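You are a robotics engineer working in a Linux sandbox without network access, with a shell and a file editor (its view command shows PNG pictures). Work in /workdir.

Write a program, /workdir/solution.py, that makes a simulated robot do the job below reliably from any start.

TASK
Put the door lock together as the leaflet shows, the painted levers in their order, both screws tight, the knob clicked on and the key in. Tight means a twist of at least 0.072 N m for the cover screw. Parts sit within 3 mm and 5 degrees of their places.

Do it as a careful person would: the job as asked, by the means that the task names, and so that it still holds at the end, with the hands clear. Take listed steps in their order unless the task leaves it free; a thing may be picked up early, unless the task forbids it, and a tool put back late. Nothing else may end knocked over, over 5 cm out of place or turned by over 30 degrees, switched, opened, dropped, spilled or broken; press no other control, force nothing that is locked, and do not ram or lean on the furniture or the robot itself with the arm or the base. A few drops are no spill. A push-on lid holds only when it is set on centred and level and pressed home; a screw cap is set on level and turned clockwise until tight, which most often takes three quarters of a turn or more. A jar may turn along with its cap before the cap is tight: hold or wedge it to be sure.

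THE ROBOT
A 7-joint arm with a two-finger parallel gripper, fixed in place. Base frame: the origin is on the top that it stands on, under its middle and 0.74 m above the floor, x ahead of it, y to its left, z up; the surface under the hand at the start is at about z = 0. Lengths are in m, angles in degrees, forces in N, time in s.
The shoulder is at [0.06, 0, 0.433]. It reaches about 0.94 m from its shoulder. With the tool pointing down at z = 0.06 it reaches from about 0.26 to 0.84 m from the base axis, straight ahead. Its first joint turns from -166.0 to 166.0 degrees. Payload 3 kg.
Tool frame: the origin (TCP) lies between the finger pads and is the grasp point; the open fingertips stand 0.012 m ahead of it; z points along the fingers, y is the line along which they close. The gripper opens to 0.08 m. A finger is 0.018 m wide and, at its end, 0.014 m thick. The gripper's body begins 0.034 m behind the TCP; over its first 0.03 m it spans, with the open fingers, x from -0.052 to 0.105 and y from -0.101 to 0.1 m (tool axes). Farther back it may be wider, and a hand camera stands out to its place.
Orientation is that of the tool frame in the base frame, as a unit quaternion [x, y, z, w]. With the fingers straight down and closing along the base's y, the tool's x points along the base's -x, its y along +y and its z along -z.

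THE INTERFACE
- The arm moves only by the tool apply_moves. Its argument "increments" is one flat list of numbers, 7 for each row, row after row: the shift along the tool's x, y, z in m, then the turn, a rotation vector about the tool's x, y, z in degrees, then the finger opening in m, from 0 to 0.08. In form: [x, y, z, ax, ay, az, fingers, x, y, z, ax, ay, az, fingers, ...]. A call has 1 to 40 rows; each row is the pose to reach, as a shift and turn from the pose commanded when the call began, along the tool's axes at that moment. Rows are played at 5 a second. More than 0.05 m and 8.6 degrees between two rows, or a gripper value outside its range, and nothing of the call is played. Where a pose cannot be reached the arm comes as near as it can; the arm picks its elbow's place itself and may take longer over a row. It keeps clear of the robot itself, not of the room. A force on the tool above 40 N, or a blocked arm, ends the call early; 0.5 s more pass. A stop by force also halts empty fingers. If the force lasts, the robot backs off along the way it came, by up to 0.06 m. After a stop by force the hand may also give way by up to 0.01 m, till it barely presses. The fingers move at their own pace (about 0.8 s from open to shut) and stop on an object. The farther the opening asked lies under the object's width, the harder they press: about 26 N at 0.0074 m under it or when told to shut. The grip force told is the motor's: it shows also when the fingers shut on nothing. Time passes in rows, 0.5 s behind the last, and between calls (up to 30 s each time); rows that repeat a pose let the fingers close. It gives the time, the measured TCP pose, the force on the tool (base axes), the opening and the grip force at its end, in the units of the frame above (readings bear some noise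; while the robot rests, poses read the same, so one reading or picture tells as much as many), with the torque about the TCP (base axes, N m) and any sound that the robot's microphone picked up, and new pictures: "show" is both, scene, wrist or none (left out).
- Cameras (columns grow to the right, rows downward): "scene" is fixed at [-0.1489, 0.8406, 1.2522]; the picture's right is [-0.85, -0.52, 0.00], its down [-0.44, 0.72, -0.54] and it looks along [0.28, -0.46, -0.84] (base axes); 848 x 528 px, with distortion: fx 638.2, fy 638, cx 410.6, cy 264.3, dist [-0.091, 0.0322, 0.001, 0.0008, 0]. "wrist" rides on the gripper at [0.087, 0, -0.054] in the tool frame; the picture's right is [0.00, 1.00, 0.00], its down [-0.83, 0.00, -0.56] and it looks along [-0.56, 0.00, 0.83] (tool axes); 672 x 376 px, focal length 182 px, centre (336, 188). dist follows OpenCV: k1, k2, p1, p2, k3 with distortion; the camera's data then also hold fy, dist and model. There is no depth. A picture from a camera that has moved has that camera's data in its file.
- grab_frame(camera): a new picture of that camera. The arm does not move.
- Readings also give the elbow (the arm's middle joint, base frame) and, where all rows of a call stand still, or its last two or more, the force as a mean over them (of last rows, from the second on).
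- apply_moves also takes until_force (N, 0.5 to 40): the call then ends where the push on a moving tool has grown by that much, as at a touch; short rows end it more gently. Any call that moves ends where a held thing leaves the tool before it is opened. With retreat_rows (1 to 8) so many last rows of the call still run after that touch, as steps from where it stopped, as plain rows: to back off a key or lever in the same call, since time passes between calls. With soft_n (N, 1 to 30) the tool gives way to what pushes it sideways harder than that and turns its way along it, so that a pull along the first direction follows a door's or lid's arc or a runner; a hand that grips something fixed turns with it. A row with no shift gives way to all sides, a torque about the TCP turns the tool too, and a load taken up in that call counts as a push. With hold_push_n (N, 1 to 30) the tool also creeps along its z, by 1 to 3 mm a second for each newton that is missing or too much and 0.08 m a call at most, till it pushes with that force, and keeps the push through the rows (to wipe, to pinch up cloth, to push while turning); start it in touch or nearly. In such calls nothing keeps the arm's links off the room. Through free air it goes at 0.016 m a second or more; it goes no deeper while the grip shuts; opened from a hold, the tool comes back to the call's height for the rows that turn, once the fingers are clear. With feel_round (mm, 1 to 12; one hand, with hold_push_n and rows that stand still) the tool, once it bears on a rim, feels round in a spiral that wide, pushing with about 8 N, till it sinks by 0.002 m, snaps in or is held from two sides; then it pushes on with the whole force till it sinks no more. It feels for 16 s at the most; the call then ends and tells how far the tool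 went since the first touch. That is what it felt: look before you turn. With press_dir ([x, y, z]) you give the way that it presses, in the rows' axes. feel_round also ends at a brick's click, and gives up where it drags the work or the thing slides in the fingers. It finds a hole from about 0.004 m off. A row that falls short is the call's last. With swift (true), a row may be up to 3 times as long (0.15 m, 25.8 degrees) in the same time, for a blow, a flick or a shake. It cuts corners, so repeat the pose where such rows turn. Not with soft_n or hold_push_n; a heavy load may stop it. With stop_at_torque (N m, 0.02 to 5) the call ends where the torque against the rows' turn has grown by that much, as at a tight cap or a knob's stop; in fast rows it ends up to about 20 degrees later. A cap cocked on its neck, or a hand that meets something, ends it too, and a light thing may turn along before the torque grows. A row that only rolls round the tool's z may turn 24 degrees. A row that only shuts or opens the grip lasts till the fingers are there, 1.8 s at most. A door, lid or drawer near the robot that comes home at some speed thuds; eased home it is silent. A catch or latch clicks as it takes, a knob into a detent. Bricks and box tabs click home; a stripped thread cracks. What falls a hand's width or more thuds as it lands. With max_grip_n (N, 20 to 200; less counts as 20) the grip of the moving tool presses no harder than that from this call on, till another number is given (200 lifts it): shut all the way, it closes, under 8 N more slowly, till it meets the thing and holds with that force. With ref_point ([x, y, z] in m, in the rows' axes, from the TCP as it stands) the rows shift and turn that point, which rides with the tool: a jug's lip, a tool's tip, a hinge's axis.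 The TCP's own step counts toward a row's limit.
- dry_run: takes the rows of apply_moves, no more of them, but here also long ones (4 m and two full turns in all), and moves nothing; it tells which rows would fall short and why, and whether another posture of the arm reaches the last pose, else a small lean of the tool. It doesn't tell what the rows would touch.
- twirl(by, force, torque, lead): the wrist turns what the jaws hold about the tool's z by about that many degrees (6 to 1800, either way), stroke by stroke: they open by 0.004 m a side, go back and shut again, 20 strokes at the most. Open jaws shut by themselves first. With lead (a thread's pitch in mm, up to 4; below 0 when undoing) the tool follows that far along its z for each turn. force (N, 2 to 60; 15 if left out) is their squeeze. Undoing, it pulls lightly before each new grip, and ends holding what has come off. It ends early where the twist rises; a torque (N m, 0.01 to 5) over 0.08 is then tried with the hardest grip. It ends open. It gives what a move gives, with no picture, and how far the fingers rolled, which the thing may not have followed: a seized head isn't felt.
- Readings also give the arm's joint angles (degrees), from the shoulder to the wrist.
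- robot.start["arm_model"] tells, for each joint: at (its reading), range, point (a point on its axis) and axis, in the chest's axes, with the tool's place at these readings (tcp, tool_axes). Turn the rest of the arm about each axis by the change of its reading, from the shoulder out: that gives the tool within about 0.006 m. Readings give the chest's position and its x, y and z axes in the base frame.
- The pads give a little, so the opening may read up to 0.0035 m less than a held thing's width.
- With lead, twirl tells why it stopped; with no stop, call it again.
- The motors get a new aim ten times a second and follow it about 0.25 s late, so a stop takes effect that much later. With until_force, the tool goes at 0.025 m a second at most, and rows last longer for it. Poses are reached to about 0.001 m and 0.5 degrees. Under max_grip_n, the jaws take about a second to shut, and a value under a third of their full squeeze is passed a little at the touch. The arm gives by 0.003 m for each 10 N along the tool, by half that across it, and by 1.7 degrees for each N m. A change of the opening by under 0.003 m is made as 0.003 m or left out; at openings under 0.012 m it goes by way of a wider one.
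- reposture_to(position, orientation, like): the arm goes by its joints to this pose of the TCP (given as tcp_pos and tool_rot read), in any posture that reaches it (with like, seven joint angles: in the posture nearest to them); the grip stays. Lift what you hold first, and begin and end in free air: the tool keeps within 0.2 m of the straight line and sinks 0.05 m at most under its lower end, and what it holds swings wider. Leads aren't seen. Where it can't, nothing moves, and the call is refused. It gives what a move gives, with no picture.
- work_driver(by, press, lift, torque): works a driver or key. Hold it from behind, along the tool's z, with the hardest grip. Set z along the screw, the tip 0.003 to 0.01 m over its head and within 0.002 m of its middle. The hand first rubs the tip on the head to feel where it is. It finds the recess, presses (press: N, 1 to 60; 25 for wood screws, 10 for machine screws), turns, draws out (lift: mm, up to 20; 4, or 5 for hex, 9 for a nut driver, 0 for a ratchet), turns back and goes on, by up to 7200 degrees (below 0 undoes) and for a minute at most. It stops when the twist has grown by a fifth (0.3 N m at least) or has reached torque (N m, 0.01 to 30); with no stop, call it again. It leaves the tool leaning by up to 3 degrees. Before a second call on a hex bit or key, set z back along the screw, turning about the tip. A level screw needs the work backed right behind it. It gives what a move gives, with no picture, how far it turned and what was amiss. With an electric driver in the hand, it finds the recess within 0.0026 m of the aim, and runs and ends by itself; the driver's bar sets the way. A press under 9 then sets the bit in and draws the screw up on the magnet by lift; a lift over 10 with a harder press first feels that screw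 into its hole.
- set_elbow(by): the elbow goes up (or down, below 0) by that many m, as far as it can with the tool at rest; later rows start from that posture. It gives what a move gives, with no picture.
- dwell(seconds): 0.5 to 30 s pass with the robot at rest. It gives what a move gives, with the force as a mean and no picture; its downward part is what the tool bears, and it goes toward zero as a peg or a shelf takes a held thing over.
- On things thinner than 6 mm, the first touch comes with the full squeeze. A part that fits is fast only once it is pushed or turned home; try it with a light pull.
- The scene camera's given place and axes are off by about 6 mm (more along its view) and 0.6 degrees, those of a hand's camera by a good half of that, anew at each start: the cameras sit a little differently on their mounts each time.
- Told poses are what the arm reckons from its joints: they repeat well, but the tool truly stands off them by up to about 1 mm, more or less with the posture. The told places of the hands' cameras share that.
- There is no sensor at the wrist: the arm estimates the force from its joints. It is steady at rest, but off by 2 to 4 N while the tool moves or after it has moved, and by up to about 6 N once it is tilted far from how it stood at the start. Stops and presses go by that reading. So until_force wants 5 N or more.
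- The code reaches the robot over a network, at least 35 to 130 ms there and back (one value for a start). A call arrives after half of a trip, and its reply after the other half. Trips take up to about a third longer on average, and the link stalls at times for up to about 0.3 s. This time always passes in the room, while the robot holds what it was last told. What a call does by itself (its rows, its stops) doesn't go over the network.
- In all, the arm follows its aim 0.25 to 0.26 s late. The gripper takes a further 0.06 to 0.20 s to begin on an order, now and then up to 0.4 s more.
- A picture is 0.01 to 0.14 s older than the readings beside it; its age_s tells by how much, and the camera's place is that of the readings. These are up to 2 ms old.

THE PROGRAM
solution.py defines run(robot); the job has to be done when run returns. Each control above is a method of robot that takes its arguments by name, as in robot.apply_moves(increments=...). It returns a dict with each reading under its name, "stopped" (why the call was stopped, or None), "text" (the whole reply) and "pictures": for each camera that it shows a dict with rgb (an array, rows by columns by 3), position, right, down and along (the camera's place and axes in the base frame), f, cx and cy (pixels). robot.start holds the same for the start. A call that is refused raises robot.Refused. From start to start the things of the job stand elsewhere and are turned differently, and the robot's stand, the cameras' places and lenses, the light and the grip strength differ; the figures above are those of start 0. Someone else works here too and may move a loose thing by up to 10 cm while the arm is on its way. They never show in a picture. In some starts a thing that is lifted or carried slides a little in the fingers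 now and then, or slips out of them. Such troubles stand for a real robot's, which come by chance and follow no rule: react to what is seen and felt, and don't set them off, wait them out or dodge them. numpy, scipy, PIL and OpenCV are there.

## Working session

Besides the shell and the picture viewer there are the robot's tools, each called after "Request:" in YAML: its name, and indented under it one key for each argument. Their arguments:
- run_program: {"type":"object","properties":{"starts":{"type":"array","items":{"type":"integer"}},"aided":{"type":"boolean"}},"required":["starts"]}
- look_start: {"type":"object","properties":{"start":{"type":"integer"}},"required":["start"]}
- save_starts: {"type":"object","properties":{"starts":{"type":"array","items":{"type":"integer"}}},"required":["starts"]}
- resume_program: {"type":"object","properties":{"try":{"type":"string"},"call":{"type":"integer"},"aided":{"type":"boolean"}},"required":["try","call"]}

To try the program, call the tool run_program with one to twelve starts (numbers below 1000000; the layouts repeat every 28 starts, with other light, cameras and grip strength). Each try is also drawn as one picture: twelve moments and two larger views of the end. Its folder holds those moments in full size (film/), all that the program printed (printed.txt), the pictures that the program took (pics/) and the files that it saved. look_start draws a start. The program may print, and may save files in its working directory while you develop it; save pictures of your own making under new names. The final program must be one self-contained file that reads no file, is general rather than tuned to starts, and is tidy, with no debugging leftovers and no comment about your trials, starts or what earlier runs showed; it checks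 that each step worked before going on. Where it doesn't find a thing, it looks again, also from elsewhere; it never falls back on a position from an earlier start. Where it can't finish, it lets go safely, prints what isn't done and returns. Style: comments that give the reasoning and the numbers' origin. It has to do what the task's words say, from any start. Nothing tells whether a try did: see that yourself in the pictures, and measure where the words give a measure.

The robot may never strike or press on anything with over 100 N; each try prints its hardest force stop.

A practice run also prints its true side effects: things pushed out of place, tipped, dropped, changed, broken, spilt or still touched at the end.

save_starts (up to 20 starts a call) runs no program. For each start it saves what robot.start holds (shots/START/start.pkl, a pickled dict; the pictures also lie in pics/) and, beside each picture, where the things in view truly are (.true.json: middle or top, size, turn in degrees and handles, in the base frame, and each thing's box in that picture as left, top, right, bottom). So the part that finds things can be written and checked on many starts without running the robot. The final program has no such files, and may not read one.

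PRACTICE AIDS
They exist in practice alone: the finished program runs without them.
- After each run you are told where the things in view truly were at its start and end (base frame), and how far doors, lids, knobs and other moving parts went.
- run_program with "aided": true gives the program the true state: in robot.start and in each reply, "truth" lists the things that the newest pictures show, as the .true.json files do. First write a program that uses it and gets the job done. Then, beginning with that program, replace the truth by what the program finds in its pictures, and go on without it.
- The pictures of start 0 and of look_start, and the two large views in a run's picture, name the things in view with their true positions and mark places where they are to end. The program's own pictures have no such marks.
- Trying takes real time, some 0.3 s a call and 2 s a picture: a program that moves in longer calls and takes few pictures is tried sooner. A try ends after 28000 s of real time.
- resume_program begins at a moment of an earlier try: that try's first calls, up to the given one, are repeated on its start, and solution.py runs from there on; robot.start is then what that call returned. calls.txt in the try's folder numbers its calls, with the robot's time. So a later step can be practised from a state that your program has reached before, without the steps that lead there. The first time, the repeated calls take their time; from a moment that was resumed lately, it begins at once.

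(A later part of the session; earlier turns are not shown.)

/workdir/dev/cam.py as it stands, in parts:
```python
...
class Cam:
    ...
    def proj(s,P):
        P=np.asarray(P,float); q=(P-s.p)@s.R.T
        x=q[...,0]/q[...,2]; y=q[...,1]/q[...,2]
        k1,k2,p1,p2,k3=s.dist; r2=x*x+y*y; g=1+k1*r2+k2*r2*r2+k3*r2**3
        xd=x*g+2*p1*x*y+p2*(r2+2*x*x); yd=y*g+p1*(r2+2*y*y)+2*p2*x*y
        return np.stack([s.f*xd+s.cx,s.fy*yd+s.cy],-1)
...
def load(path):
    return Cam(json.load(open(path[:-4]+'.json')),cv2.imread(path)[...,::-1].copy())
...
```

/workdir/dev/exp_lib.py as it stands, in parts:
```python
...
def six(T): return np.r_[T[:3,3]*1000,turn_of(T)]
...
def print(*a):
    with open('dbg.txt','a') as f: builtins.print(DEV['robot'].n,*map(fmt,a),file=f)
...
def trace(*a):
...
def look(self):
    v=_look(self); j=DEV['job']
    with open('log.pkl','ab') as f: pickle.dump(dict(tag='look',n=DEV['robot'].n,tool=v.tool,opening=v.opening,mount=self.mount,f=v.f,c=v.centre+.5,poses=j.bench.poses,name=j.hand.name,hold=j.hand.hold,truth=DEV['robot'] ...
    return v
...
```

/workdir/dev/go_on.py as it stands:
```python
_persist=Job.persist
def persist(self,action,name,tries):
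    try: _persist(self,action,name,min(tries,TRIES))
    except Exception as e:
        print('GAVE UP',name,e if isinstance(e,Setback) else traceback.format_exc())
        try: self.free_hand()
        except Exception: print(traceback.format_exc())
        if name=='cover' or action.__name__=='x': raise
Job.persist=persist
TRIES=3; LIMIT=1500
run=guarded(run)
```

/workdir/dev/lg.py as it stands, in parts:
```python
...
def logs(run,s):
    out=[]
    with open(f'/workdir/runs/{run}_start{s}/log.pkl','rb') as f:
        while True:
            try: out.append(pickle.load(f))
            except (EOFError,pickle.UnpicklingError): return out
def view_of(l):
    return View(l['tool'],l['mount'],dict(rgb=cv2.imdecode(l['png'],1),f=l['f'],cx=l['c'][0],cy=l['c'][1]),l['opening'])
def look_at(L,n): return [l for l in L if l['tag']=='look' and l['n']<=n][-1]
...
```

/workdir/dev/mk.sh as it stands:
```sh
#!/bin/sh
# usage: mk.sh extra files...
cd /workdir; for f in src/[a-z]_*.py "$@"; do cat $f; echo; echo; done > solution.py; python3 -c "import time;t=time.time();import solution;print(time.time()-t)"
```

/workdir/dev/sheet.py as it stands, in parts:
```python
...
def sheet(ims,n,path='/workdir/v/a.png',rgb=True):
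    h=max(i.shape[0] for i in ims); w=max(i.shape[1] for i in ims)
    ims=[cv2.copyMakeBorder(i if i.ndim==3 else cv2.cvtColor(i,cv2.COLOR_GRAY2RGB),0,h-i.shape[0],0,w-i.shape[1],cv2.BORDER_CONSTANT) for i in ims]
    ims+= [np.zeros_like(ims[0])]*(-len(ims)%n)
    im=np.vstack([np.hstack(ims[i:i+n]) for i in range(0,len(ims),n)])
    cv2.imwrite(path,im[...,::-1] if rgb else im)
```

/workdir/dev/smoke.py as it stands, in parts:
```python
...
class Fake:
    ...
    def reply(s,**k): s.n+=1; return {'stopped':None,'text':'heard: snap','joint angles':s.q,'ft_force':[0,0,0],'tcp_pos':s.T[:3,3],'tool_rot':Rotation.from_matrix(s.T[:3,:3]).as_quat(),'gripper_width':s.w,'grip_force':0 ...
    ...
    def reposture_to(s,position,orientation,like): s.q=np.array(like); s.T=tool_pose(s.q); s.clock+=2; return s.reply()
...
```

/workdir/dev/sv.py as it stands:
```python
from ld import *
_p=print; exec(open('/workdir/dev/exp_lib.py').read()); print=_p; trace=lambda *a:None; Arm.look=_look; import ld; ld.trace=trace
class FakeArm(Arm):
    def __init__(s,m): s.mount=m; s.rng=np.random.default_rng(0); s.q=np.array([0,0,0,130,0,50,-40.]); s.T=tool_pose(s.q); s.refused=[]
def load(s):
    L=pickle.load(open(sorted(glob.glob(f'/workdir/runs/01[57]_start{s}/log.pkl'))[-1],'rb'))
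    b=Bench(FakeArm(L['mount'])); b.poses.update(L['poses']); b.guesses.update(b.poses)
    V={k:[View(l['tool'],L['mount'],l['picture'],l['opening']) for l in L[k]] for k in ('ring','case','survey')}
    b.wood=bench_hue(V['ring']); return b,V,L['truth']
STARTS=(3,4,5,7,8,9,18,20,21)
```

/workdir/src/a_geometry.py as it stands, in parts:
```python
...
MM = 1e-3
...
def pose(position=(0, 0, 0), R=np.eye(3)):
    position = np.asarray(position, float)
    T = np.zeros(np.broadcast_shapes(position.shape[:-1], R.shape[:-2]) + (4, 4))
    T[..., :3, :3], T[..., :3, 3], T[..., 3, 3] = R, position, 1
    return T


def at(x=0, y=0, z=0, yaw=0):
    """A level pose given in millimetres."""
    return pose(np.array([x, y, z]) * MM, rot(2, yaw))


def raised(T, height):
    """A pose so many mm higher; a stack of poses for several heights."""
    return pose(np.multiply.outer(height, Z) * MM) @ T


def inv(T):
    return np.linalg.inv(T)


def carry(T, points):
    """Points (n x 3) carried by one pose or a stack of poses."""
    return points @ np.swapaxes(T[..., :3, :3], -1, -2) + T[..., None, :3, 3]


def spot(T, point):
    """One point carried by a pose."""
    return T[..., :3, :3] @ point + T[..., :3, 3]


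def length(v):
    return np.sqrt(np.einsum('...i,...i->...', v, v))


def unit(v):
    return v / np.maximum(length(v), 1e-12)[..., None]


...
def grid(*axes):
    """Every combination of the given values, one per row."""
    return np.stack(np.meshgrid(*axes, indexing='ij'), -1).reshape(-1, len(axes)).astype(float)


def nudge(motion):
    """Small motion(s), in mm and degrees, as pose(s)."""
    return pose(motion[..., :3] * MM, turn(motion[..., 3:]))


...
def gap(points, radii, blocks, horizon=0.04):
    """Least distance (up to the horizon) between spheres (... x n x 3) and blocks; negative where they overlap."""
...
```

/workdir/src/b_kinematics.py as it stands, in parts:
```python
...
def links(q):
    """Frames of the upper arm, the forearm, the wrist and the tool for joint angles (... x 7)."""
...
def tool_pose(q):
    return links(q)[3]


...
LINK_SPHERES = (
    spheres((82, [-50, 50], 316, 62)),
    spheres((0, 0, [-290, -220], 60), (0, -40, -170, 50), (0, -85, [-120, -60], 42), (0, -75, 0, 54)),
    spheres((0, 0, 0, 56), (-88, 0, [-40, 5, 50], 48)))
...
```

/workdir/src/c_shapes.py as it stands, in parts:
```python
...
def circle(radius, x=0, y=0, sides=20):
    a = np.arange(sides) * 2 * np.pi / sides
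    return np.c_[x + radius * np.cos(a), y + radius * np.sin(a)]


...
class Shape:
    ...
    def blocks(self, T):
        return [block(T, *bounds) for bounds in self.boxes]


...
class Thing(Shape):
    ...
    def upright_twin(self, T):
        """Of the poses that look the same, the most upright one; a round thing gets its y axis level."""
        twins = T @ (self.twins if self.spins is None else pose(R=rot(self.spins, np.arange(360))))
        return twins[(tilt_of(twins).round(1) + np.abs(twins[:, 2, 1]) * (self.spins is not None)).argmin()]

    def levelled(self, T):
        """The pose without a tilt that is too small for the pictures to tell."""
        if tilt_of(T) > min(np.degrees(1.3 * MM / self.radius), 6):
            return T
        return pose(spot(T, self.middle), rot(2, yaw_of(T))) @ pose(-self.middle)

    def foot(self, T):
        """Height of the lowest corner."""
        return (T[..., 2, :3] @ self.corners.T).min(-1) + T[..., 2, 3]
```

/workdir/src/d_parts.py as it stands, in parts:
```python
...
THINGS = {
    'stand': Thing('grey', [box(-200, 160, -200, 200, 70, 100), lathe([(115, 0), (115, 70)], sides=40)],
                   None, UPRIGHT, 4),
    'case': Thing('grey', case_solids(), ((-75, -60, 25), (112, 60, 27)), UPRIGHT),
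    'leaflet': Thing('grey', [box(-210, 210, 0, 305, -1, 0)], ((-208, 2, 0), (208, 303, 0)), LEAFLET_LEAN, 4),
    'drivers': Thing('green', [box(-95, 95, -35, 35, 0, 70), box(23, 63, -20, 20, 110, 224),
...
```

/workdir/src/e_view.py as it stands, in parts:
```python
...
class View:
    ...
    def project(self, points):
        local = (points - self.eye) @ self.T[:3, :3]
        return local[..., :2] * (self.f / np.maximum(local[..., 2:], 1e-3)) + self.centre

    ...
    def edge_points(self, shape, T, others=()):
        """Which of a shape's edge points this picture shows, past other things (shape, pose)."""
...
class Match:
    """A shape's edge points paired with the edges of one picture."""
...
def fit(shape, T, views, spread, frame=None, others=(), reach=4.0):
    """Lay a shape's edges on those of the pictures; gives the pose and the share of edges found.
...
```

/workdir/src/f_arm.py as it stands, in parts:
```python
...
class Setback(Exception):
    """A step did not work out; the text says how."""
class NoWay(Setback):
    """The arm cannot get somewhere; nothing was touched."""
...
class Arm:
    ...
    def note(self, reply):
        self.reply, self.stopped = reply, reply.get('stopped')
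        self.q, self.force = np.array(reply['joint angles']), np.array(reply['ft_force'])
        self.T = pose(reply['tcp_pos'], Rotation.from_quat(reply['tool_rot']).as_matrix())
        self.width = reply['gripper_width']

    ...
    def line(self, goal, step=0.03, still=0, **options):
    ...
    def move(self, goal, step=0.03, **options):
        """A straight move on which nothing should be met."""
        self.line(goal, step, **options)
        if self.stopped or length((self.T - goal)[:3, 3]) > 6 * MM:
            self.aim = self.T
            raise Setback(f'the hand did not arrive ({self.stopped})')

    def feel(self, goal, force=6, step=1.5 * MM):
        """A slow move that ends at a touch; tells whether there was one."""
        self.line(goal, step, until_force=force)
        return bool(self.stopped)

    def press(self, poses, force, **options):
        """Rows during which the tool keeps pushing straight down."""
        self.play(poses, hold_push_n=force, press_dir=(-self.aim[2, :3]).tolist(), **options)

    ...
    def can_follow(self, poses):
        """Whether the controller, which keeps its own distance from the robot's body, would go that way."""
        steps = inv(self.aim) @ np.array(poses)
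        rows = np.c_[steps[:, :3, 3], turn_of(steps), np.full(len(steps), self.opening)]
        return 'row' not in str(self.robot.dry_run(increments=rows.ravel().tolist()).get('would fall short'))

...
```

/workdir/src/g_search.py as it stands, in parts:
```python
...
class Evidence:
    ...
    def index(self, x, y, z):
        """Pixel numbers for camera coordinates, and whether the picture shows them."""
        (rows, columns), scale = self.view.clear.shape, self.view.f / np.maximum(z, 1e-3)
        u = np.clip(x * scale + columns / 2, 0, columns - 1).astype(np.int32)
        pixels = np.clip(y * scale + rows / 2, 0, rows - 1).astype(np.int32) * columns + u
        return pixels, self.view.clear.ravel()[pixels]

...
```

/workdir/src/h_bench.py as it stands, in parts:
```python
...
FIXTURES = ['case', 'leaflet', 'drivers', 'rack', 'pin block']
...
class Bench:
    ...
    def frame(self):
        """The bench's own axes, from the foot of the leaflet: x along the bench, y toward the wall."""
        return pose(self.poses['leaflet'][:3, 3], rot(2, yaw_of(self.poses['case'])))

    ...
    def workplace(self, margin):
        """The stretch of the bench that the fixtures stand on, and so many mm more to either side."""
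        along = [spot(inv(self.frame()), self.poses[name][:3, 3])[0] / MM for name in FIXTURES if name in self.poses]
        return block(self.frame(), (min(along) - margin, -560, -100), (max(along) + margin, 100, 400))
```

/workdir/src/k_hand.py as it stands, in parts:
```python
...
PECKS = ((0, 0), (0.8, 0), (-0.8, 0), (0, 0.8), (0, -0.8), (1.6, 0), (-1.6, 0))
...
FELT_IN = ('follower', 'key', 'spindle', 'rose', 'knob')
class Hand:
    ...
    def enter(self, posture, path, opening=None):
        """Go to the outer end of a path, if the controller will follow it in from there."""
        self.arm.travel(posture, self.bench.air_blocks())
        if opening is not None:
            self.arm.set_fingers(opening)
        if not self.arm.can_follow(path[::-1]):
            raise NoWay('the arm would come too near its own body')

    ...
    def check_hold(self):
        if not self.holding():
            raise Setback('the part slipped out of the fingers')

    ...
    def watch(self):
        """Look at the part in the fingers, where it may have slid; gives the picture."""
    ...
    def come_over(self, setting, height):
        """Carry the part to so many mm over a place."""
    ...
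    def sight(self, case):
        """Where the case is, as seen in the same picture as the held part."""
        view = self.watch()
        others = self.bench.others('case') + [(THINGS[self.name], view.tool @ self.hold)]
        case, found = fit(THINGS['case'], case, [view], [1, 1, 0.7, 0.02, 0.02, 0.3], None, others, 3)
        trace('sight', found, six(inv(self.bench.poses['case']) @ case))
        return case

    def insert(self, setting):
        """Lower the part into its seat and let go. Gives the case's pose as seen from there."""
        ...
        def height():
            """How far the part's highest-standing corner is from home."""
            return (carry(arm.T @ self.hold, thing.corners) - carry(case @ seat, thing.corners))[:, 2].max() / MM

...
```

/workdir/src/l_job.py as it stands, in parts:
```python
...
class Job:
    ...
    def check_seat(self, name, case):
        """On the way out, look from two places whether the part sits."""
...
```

```bash
cd /workdir/dev; cat > nb.py <<'E'
from lg import *
import cam
ims=[]
for s in (1,10,12,17,3,4,5,7,8,9,18,20):
    if s in STARTS: b,_,_=load(s)
    else: l=look_at(logs('018',s),140); b=Bench(FakeArm(l['mount'])); b.poses=l['poses']
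    c=cam.load(f'/workdir/shots/{s}/pics/000_scene.png'); im=c.rgb.copy(); F=b.frame()
    for m,col in((0,(255,255,0)),(180,(0,255,0)),(300,(255,0,0))):
        w=b.workplace(m); p=carry(w.T,np.array([[-1,-1,0],[1,-1,0],[1,1,0],[-1,1,0]])*w.half)*[1,1,0]
        p=np.concatenate([np.linspace(a,e,20) for a,e in zip(p,np.roll(p,-1,0))]); cv2.polylines(im,[c.proj(p).astype(np.int32)],True,col,1)
    print(s,[round(spot(inv(F),b.poses[n][:3,3])[0]*1e3) for n in FIXTURES+['stand']],round(inv(F)[1,3]*1e3))
    im=cv2.resize(im,None,fx=.62,fy=.62,interpolation=cv2.INTER_AREA); cv2.putText(im,str(s),(4,20),0,.7,(255,255,0),2); ims.append(im)
sheet(ims,3)
E
timeout 200 python3 nb.py
```

```text
1 [72, 0, 354, -212, 320, 256] -511
10 [83, 0, 395, -204, 360, 268] -515
12 [55, 0, 355, -230, 298, 241] -525
17 [79, 0, 388, -205, 336, 265] -510
3 [85, 0, 378, -227, 353, 70] -523
4 [53, 0, 329, -274, 300, 337] -519
5 [45, 0, 351, -288, 316, 130] -516
7 [78, 0, 362, -237, 334, -136] -527
8 [52, 0, 366, -251, 307, -264] -509
9 [67, 0, 347, -248, 348, -197] -460
18 [21, 0, 327, -289, 290, -394] -512
20 [36, 0, 349, -275, 299, 121] -516
```

View /workdir/v/a.png

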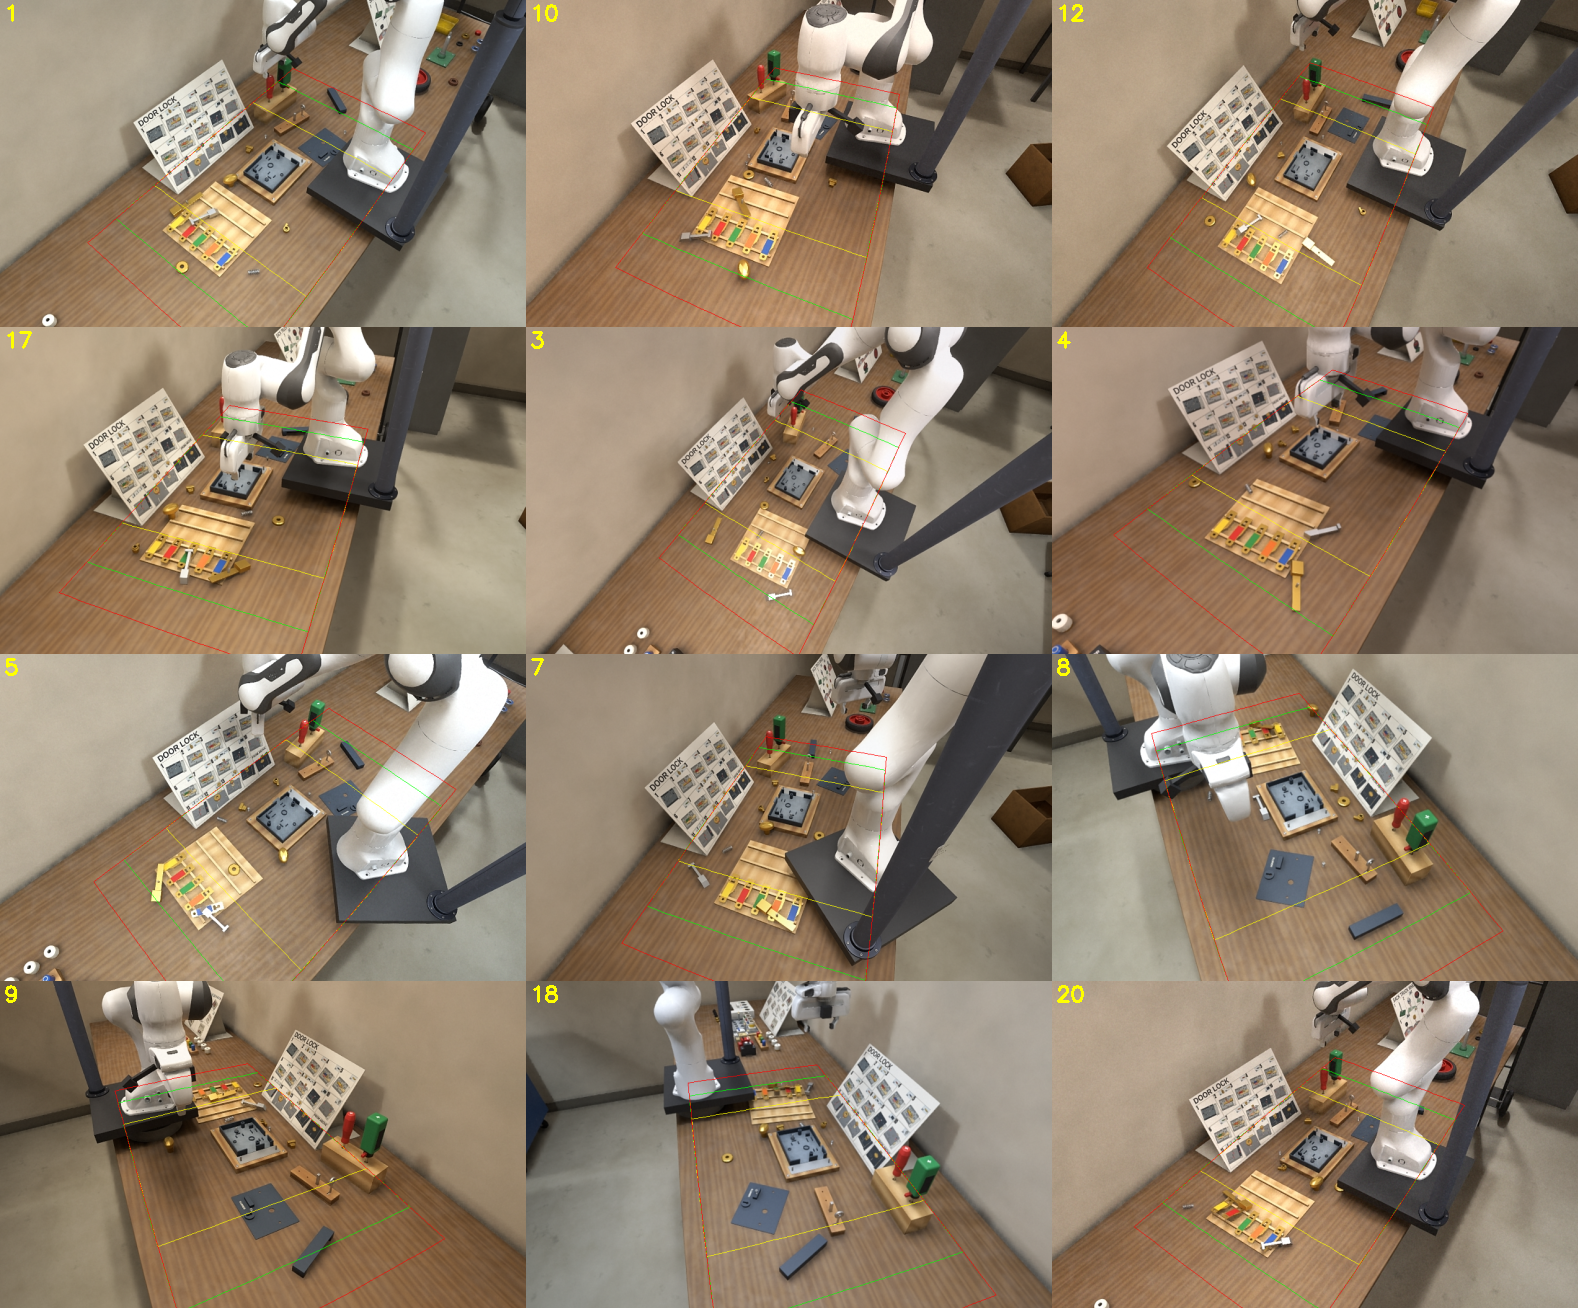

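```bash
cd /workdir/dev; cat > nb.py <<'E'
from lg import *
import cam
ims=[]
for s in (10,17,3,4):
    st=pickle.load(open(f'/workdir/shots/{s}/start.pkl','rb')); q=np.array(st['joint angles']); print(q)
    c=cam.load(f'/workdir/shots/{s}/pics/000_scene.png'); im=c.rgb.copy(); 
    im=cv2.resize(im,None,fx=2,fy=2)
    for k,(T,S) in enumerate(zip(links(q),LINK_SPHERES)):
        for p,r in zip(carry(T,S[:,:3]),S[:,3]):
            cv2.circle(im,tuple((2*c.proj(p)).astype(int)),int(2*r*c.f/((p-c.p)@c.R[2])),[(255,0,0),(0,160,0),(0,0,255)][k],1)
    u,v=(2*c.proj(links(q)[1][:3,3])).astype(int); im=cv2.copyMakeBorder(im,400,400,400,400,0)[v+130:v+590,u+150:u+750]; ims.append(im)
sheet(ims,2)
E
timeout 200 python3 nb.py
```

```text
[ 74.4 -13.4   1.6 149.4   0.5  43.9  75.6]
[ 70.3  -2.4   1.7 147.7   0.1  34.7  71.9]
[ 40.9 -14.4 -63.4 149.3 -20.6  39.1  -5.3]
[ 73.7  -1.5   0.6 138.9   0.   42.6  74.2]
```

View /workdir/v/a.png

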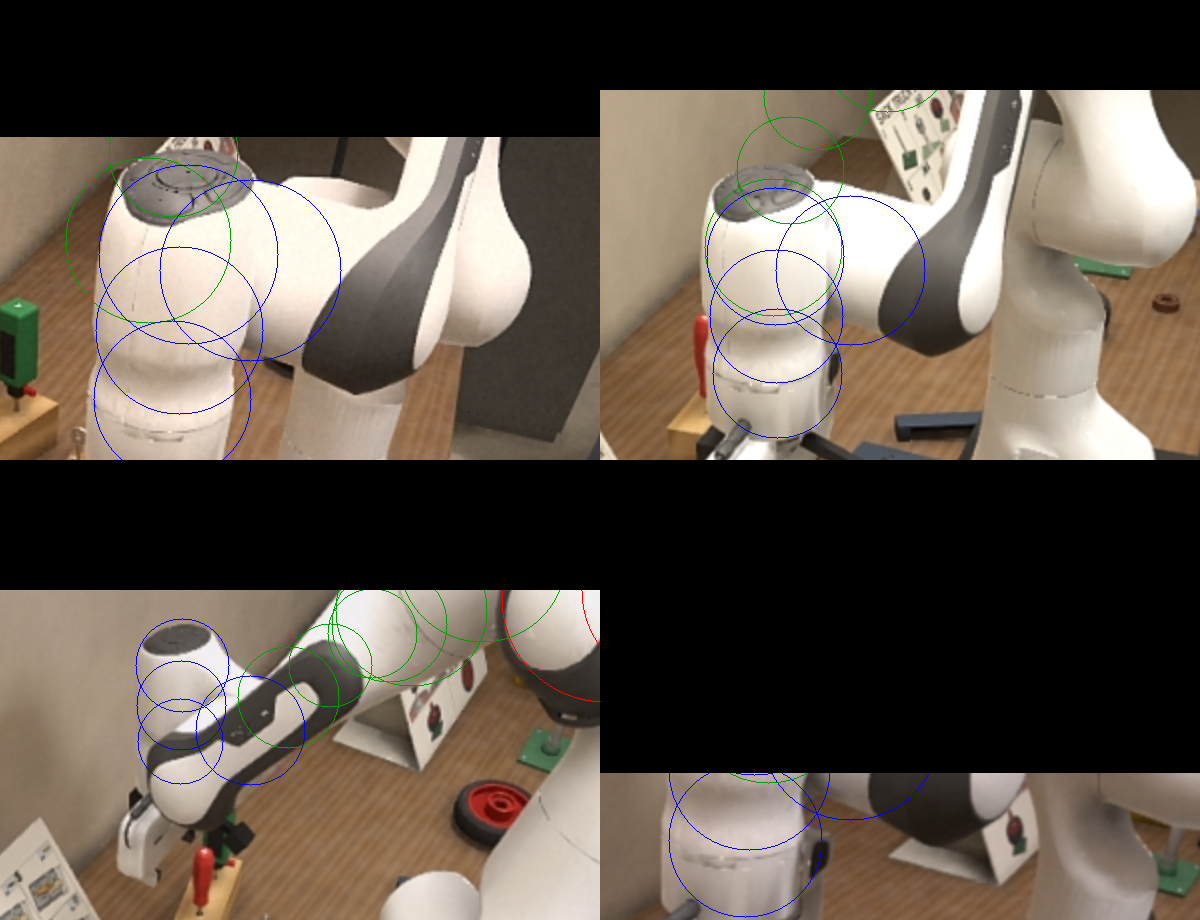

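```bash
cd /workdir; sed -i 's/(0, -40, -170, 50), (0, -85, \[-120, -60\], 42), (0, -75, 0, 54))/(0, 40, -170, 50), (0, 85, [-120, -60], 44), (0, 78, 0, 58))/' src/b_kinematics.py; cd dev; sed -i 's/for s in (10,17,3,4)/for s in (17,3,5,12)/; s/sheet(ims,2)/sheet([cv2.resize(i,None,fx=.6,fy=.6) for i in ims],4)/' nb.py; timeout 100 python3 nb.py >/dev/null; cat > nc.py <<'E'
from lg import *
def grain(view):
    image=view.smooth.astype(np.float32)
    s=cv2.Sobel(image,-1,1,0,scale=1/8)+1j*cv2.Sobel(image,-1,0,1,scale=1/8)
    d=(s*s).sum(-1); return d/(np.abs(d)+(0.03*(length(image)+60))**2)
for s in sys.argv[2:]:
    L=logs(sys.argv[1],s); out={}
    for e in L:
        if e['tag'] not in('held','watch'): continue
        v=view_of(look_at(L,e['n'])); g=np.maximum(-grain(v).real,0)
        if e['tag']=='watch':
            c=np.array([np.corrcoef(ref[r,u],g[np.clip(r+k,0,375),u])[0,1] for k in range(-24,9)])
            D=inv(hold)@inv(v.tool)@e['T']; moved=length(six(D))>1.3
            other=np.r_[c[:23],c[26:]].max()
            out[key].append(f"{c[24]:.2f}"[1:]+(f"/{other:.2f}" if other>c[24]-.1 else '')+('*' if moved else ''))
        else: key=(e['n'],e['name'][:6]); out[key]=[]
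        hold=inv(v.tool)@e['T']; ref=g; m=np.zeros(g.shape,np.uint8)
        for t in v.project(carry(e['T'],THINGS[e['name']].triangles)).round().astype(np.int32): cv2.fillConvexPoly(m,t,1)
        r,u=np.nonzero((cv2.dilate(m,None,iterations=2)>0)&v.clear)
    for k,o in out.items(): print(s,*k,*o[:12])
E
timeout 250 python3 nc.py 018 1 10 12 17
```

```text
1 126 follow .65 .72
1 156 follow .69 .61 .63 .25/0.30* .63 .28/0.43* .48/0.43 .25/0.44*
1 215 follow .59 .67 .59 .64
1 250 deadbo .83 .78 .87 .57
1 294 latch  .79 .81
1 322 red le .73 .68 .72 .59
1 360 blue l .70 .70 .77 .59
1 402 yellow .75 .69 .76 .65
1 441 green  .70
1 472 knob .46 .22/0.16
1 507 green  .69 .68 .71 .62
1 548 orange .65
1 592 orange .80 .68 .73 .66
1 638 snib .27/0.71* .74 .79 .76 .76 .77 .79 .81 .84 .83
10 145 follow .66 .57 .65 .46/0.45
10 186 deadbo .87 .81 .88 .82
10 230 latch  .66 .61
10 262 red le .73 .69 .73 .60
10 305 blue l .76 .69 .74 .59
10 346 yellow .73 .68 .79 .64
10 389 green  .74 .70 .74 .66
10 429 orange .69 .65 .74 .69
10 472 snib 0.02/0.06 .52 .86 .83
10 511 spring .47 .18/0.18 .65 .60
10 546 latch  .90 .61 .83 .71
10 594 cover .56 .62 .52/0.49 .79
10 639 first  .76 .65* .70 .82 .82 .84 .86 .78 .75
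12 136 follow .43 .18/0.19 .84 .85
12 173 deadbo .92 .73
12 205 deadbo .79 .38/0.76* .92 .94 .93 .93 .94 .82 .82 .81 .81 .93
12 282 red le .79 .80 .81 .66
12 319 blue l .81 .14/0.72* .87 .64
12 368 latch  .70 .77
12 398 yellow .82 .77 .84 .72 .73 .30/0.60* .24/0.62* .54/0.45
12 453 green  .82 .75 .84 .71
12 491 orange .75 .70 .82 .77
12 526 snib .72 .73 .87 .68
12 562 spring .55 .37 .75 .74
12 604 latch  .80 .60 .89 .65
17 171 follow .73 .56 .70 .81
17 210 deadbo .90 .80 .92 .64
17 250 red le .81 .75 .82 .65
17 286 blue l .81 .75 .85 .70 .70 .70 .70 .71 .71 .72 .72 .72
17 353 yellow
17 378 yellow .80 .47/0.44* .80 .61
17 427 latch  .88 .82
17 455 green  .80 .78 .83 .76
17 496 orange .42/0.43* .75 .82 .70
17 532 snib .79 .73 .83 .70
17 567 spring .56* .42/0.36 .68 .73 .71 .71 .71 .69 .75 .75 .73 .68
17 644 latch  .80 .67 .90 .92 .93 .84
```

View /workdir/v/a.png

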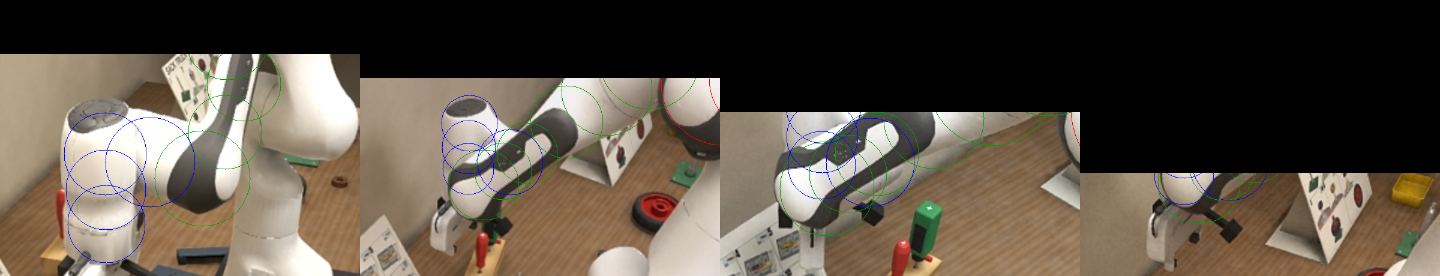

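```bash
cd /workdir; cat > dev/ed.py <<'E'
def sub(f,*pairs):
    f='/workdir/src/'+[g for g in __import__('os').listdir('/workdir/src') if g.startswith(f+'_')][0]; s=open(f).read()
    for a,b in zip(pairs[::2],pairs[1::2]):
        if isinstance(a,tuple):
            assert s.count(a[0])==1,(s.count(a[0]),a); i=s.index(a[0]); j=s.index(a[1],i) if a[1] else len(s); s=s[:i]+b+s[j:]
        else:
            assert s.count(a)==1,(s.count(a),a); s=s.replace(a,b)
    open(f,'w').write(s)
E
cd dev; python3 - <<'E'
from ed import sub
sub('f',('''            for q in np.linspace(a, b, count + 1)[1:]:''','    def look(self)'),'''            for q in np.linspace(a, b, count + 1)[1:]:
                if not self.reposture(q):
                    self.refused.append(goal)
                    raise NoWay('the arm refused a move')

    def reposture(self, q, halvings=2):
        """One leg of a route. If the controller refuses it, it is halved; a short rest is done as a straight move."""
        T = tool_pose(q)
        try:
            self.note(self.robot.reposture_to(position=T[:3, 3].tolist(), like=q.tolist(),
                                              orientation=Rotation.from_matrix(T[:3, :3]).as_quat().tolist()))
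        except self.robot.Refused:
            if np.abs(q - self.q)[:6].max() > 16:
                return halvings and self.reposture((self.q + q) / 2, halvings - 1) and self.reposture(q, halvings - 1)
            if not self.can_follow([T]):
                return False
            self.line(T)
        self.aim = self.T if self.stopped else T
        if self.stopped:
            raise Setback(f'the arm was stopped on its way ({self.stopped})')
        return True

''')
sub('k',('''        thing, frame = THINGS[self.name], view.tool @ pose(8 * MM * Z)''',"        trace('watch'"),
'''        thing, T, y = THINGS[self.name], view.tool @ self.hold, view.tool[:3, 1]
        # One picture cannot tell a shift along the sight line. A part slides downward between
        # the pads and pivots on them, so every change is put down to those two motions.
        x = unit(np.cross(Z, y))
        frame = pose(spot(view.tool, 8 * MM * Z), np.c_[x, y, np.cross(x, y)])
        twist, swing = 0.01 if thing.spins == 2 else 1, thing.radius / (4 * MM)
        found = fit(thing, T, [view], [0.05, 0.3, 0.6, 0.2, 0.5, twist], frame, reach=2.5)[::-1]
        first_found = found[0]  # trace
        if found[0] < 0.85 * self.plainness:
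            slides = grid([0], [0], np.arange(-3, 14, 1.5), [0], 3 * np.arange(-(swing // 3), swing // 3 + 1), [0])
            shown, guesses = view.edge_points(thing, T)[::2], frame @ nudge(slides) @ inv(frame) @ T
            merits = [Match(view, thing, guess, shown, 2).weights.sum() for guess in guesses] if len(shown) else [0]
            slid = max((fit(thing, guess, [view], [0.15, 0.3, 1, 0.5, swing / 4, twist], frame, reach=3)[::-1]
                        for guess in guesses[np.argsort(merits)[-8:]]), key=first)
            found = slid if slid[0] > found[0] + 0.1 else found
        self.plainness = max(self.plainness, found[0])
''',
"FELT_IN = ('follower', 'key',","FELT_IN = ('key',",
('''            if name in FELT_IN and (height()''','''                self.way_out = [raised(arm.T, 35)'''),
'''            # The knob is a push fit, which takes up to 24 N; it is on only once it has been heard to snap.
            if name in FELT_IN and (height() > drop + step.slack or not fast):
                fast = fast or 'snap' in arm.heard()
                arm.press([arm.aim] * 5, 24 if name == 'knob' else 8, feel_round=3)
                fast = fast or 'snap' in arm.heard()
                arm.line(raised(goal, (arm.T - goal)[2, 3] / MM), MM)
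                arm.feel(raised(goal, drop - 1.5))
                trace('felt', name, height(), fast, arm.T @ self.hold)
            self.watch()
            if fast and height() < max(drop, setting.drop) + step.slack:
''',
'''        case = self.sight(case)
        for peck in PECKS:''','''        case, fast = self.sight(case), name != 'knob'
        for peck in PECKS:''')
sub('f','''    def outline(self):''','''    def heard(self):
        return ' '.join(line for line in self.reply['text'].splitlines() if 'heard' in line)

    def outline(self):''')
sub('i',"""where, from its seat, it is let go.
Step = namedtuple('Step', 'seat hover drop pinches facing aside', defaults=[np.zeros(3), at()])""",
"""where, from its seat, it is let go.
# slack: how far short it may stop and yet be past the rims that could hold it up.
Step = namedtuple('Step', 'seat hover drop pinches facing aside slack', defaults=[np.zeros(3), at(), 1.8])""",
"[3.2, 1.1]), -X)","[3.2, 1.1]),\n                -X, slack=2.8)",
"aside=at(y=-3))","aside=at(-0.8, -3), slack=6)",
"[X], 39.1, [4], 25))","[X], 39.1, [4], 25), slack=3)")
sub('h',"""        self.guesses[name] = thing.levelled(thing.upright_twin(T))
""","""        T = thing.levelled(thing.upright_twin(T))
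        # The pictures tell the height of the smallest parts to 1.5 mm only; the bench under them tells it better.
        settled = thing.radius < 19 * MM and abs(thing.foot(T)) < 2.2 * MM and not self.over_cover(T)
        self.guesses[name] = raised(T, -thing.foot(T) / MM * settled)
""","""    def loose(self):""","""    def over_cover(self, T):
        return 'cover' in self.poses and gap(T[None, :3, 3], 0, THINGS['cover'].blocks(self.poses['cover'])) < 4 * MM

    def loose(self):""")
sub('l',('''        setting = planner.setting(inv(hand.hold), hand.width, places)
        if setting is None:
            raise Setback(f'the {name} sits badly''','    def free_hand'),'''        for _ in range(3):
            setting = planner.setting(inv(hand.hold), hand.width, places)
            if setting and hand.carry_to(setting):
                if setting.place.in_lock:
                    return self.check_seat(name, hand.insert(setting))
                hand.lay_down(setting)
                return False
        raise Setback(f'the {name} cannot be set down as it is held')

''',"""                if setting:
                    hand.lay_down""","""                if setting and hand.carry_to(setting):
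                    hand.lay_down""")
sub('k',('    def come_over','        self.watch()\n        arm.feel(raised(place'),'''    def carry_to(self, setting):
        """Carry the part to the free air over a place; tells whether the arm found a way."""
        try:
            self.enter(setting.posture, [raised(setting.place.T @ inv(self.hold), setting.drop), tool_pose(setting.posture)])
        except NoWay:
            self.arm.refused.append(setting.posture)
            return False
        finally:
            self.check_hold()
        self.way_out = [self.arm.aim]
        return True

    def lay_down(self, setting):
        arm, place = self.arm, setting.place.T
        arm.move(raised(place @ inv(self.hold), 25))
''',"self.come_over(setting, step.hover + 16)","arm.move(raised(case @ seat @ inv(self.hold), step.hover + 16))")
E
cat > /tmp/e.py <<'E'
import re
s=open('/workdir/dev/go_on.py').read().replace('LIMIT=1500','LIMIT=2700'); open('/workdir/dev/go_on.py','w').write(s)
E
python3 /tmp/e.py; timeout -s INT 280 python3 smoke.py 5 2>&1 | tail; grep -h "heard" ../runs/01[0-9]_start*/trace.txt | sed 's/.*heard/heard/' | cut -c1-100| sed 's/[0-9.]\+/N/g' | sort | uniq -c
```

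```text
5 calls 1103 pics 323 sim 1520 cpu 20
```

```bash
cd /workdir; grep -rh -o ".\{60\}heard.\{0,60\}" runs/*/printed.txt runs/*/*.txt 2>/dev/null | sed 's/[0-9.]\+/N/g' | sort | uniq -c | sort -rn | head -5; grep -rh "^.\{0,20\}heard" runs/*/*.txt | sort | uniq -c | head -5; grep -h "peck deadbolt" -B3 runs/018_start12/dbg.txt | cut -c1-110 | grep -v watch; grep "plan deadbolt" runs/018_start*/dbg.txt; dev/mk.sh dev/exp_lib.py dev/go_on.py; free -m | head -2
```

```text
      1  went since the first touch: [-N, -N, -N]', 'heard: snap', 'stopped in row N: it sank and bears again, or is h
216 sight 0.66 [-0.2 0.3 0.5 0 0 -0.1]
218 sight 0.7 [-0.2 0.6 0.6 0 0 0]
220 peck deadbolt (0, 0) 0.0 18.4 True vs [0 0.3 1 -0.3 -1.9]
224 sight 0.72 [-0.4 0.7 0.6 0 0 0.1]
226 peck deadbolt (0.8, 0) 0.0 19.27 True vs [-0.1 0.3 0.8 -0.1 -1.8]
230 sight 0.73 [-0.2 0.7 0.5 0 0 0.1]
232 peck deadbolt (-0.8, 0) 0.0 4.72 True vs [-0.8 0.3 1.2 -0.6 -1.8]
236 sight 0.73 [-0.2 0.6 0.6 0 0 0.1]
238 peck deadbolt (0, 0.8) 0.0 4.61 True vs [-0.5 0.4 1.1 -0.7 -1.7]
242 sight 0.74 [-0.2 0.6 0.5 0 0 0.1]
244 peck deadbolt (0, -0.8) 0.0 18.62 True vs [0 -0.2 1 -0.7 -0.6]
248 sight 0.72 [-0.1 0.7 0.6 0 0 0.1]
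250 peck deadbolt (1.6, 0) 0.0 19.93 True vs [0.6 0.5 1.3 -0.3 -1.7]
254 sight 0.71 [-0.4 0.6 0.4 0 0 0.1]
256 peck deadbolt (-1.6, 0) 0.0 4.41 True vs [-0.8 0.5 0.8 0 -1.7]
runs/018_start1/dbg.txt:241 plan deadbolt 1.29 35.3 49.3 [] True [44.5 0 18 0 0 -90]
runs/018_start10/dbg.txt:175 plan deadbolt 1.78 35.3 49.3 [] True [44.5 0 18 0 0 90]
runs/018_start12/dbg.txt:162 plan deadbolt 7.43 35.3 49.3 [] True [44.5 0 21 0 0 -90]
runs/018_start12/dbg.txt:196 plan deadbolt 1.46 35.3 49.3 [] True [44.5 0 18 0 0 -90]
runs/018_start17/dbg.txt:200 plan deadbolt 1.54 35.3 49.3 [] True [44.5 0 18 0 0 -90]
2.062941312789917
               total        used        free      shared  buff/cache   available
Mem:            3984         364        3255          13         591        3619
```

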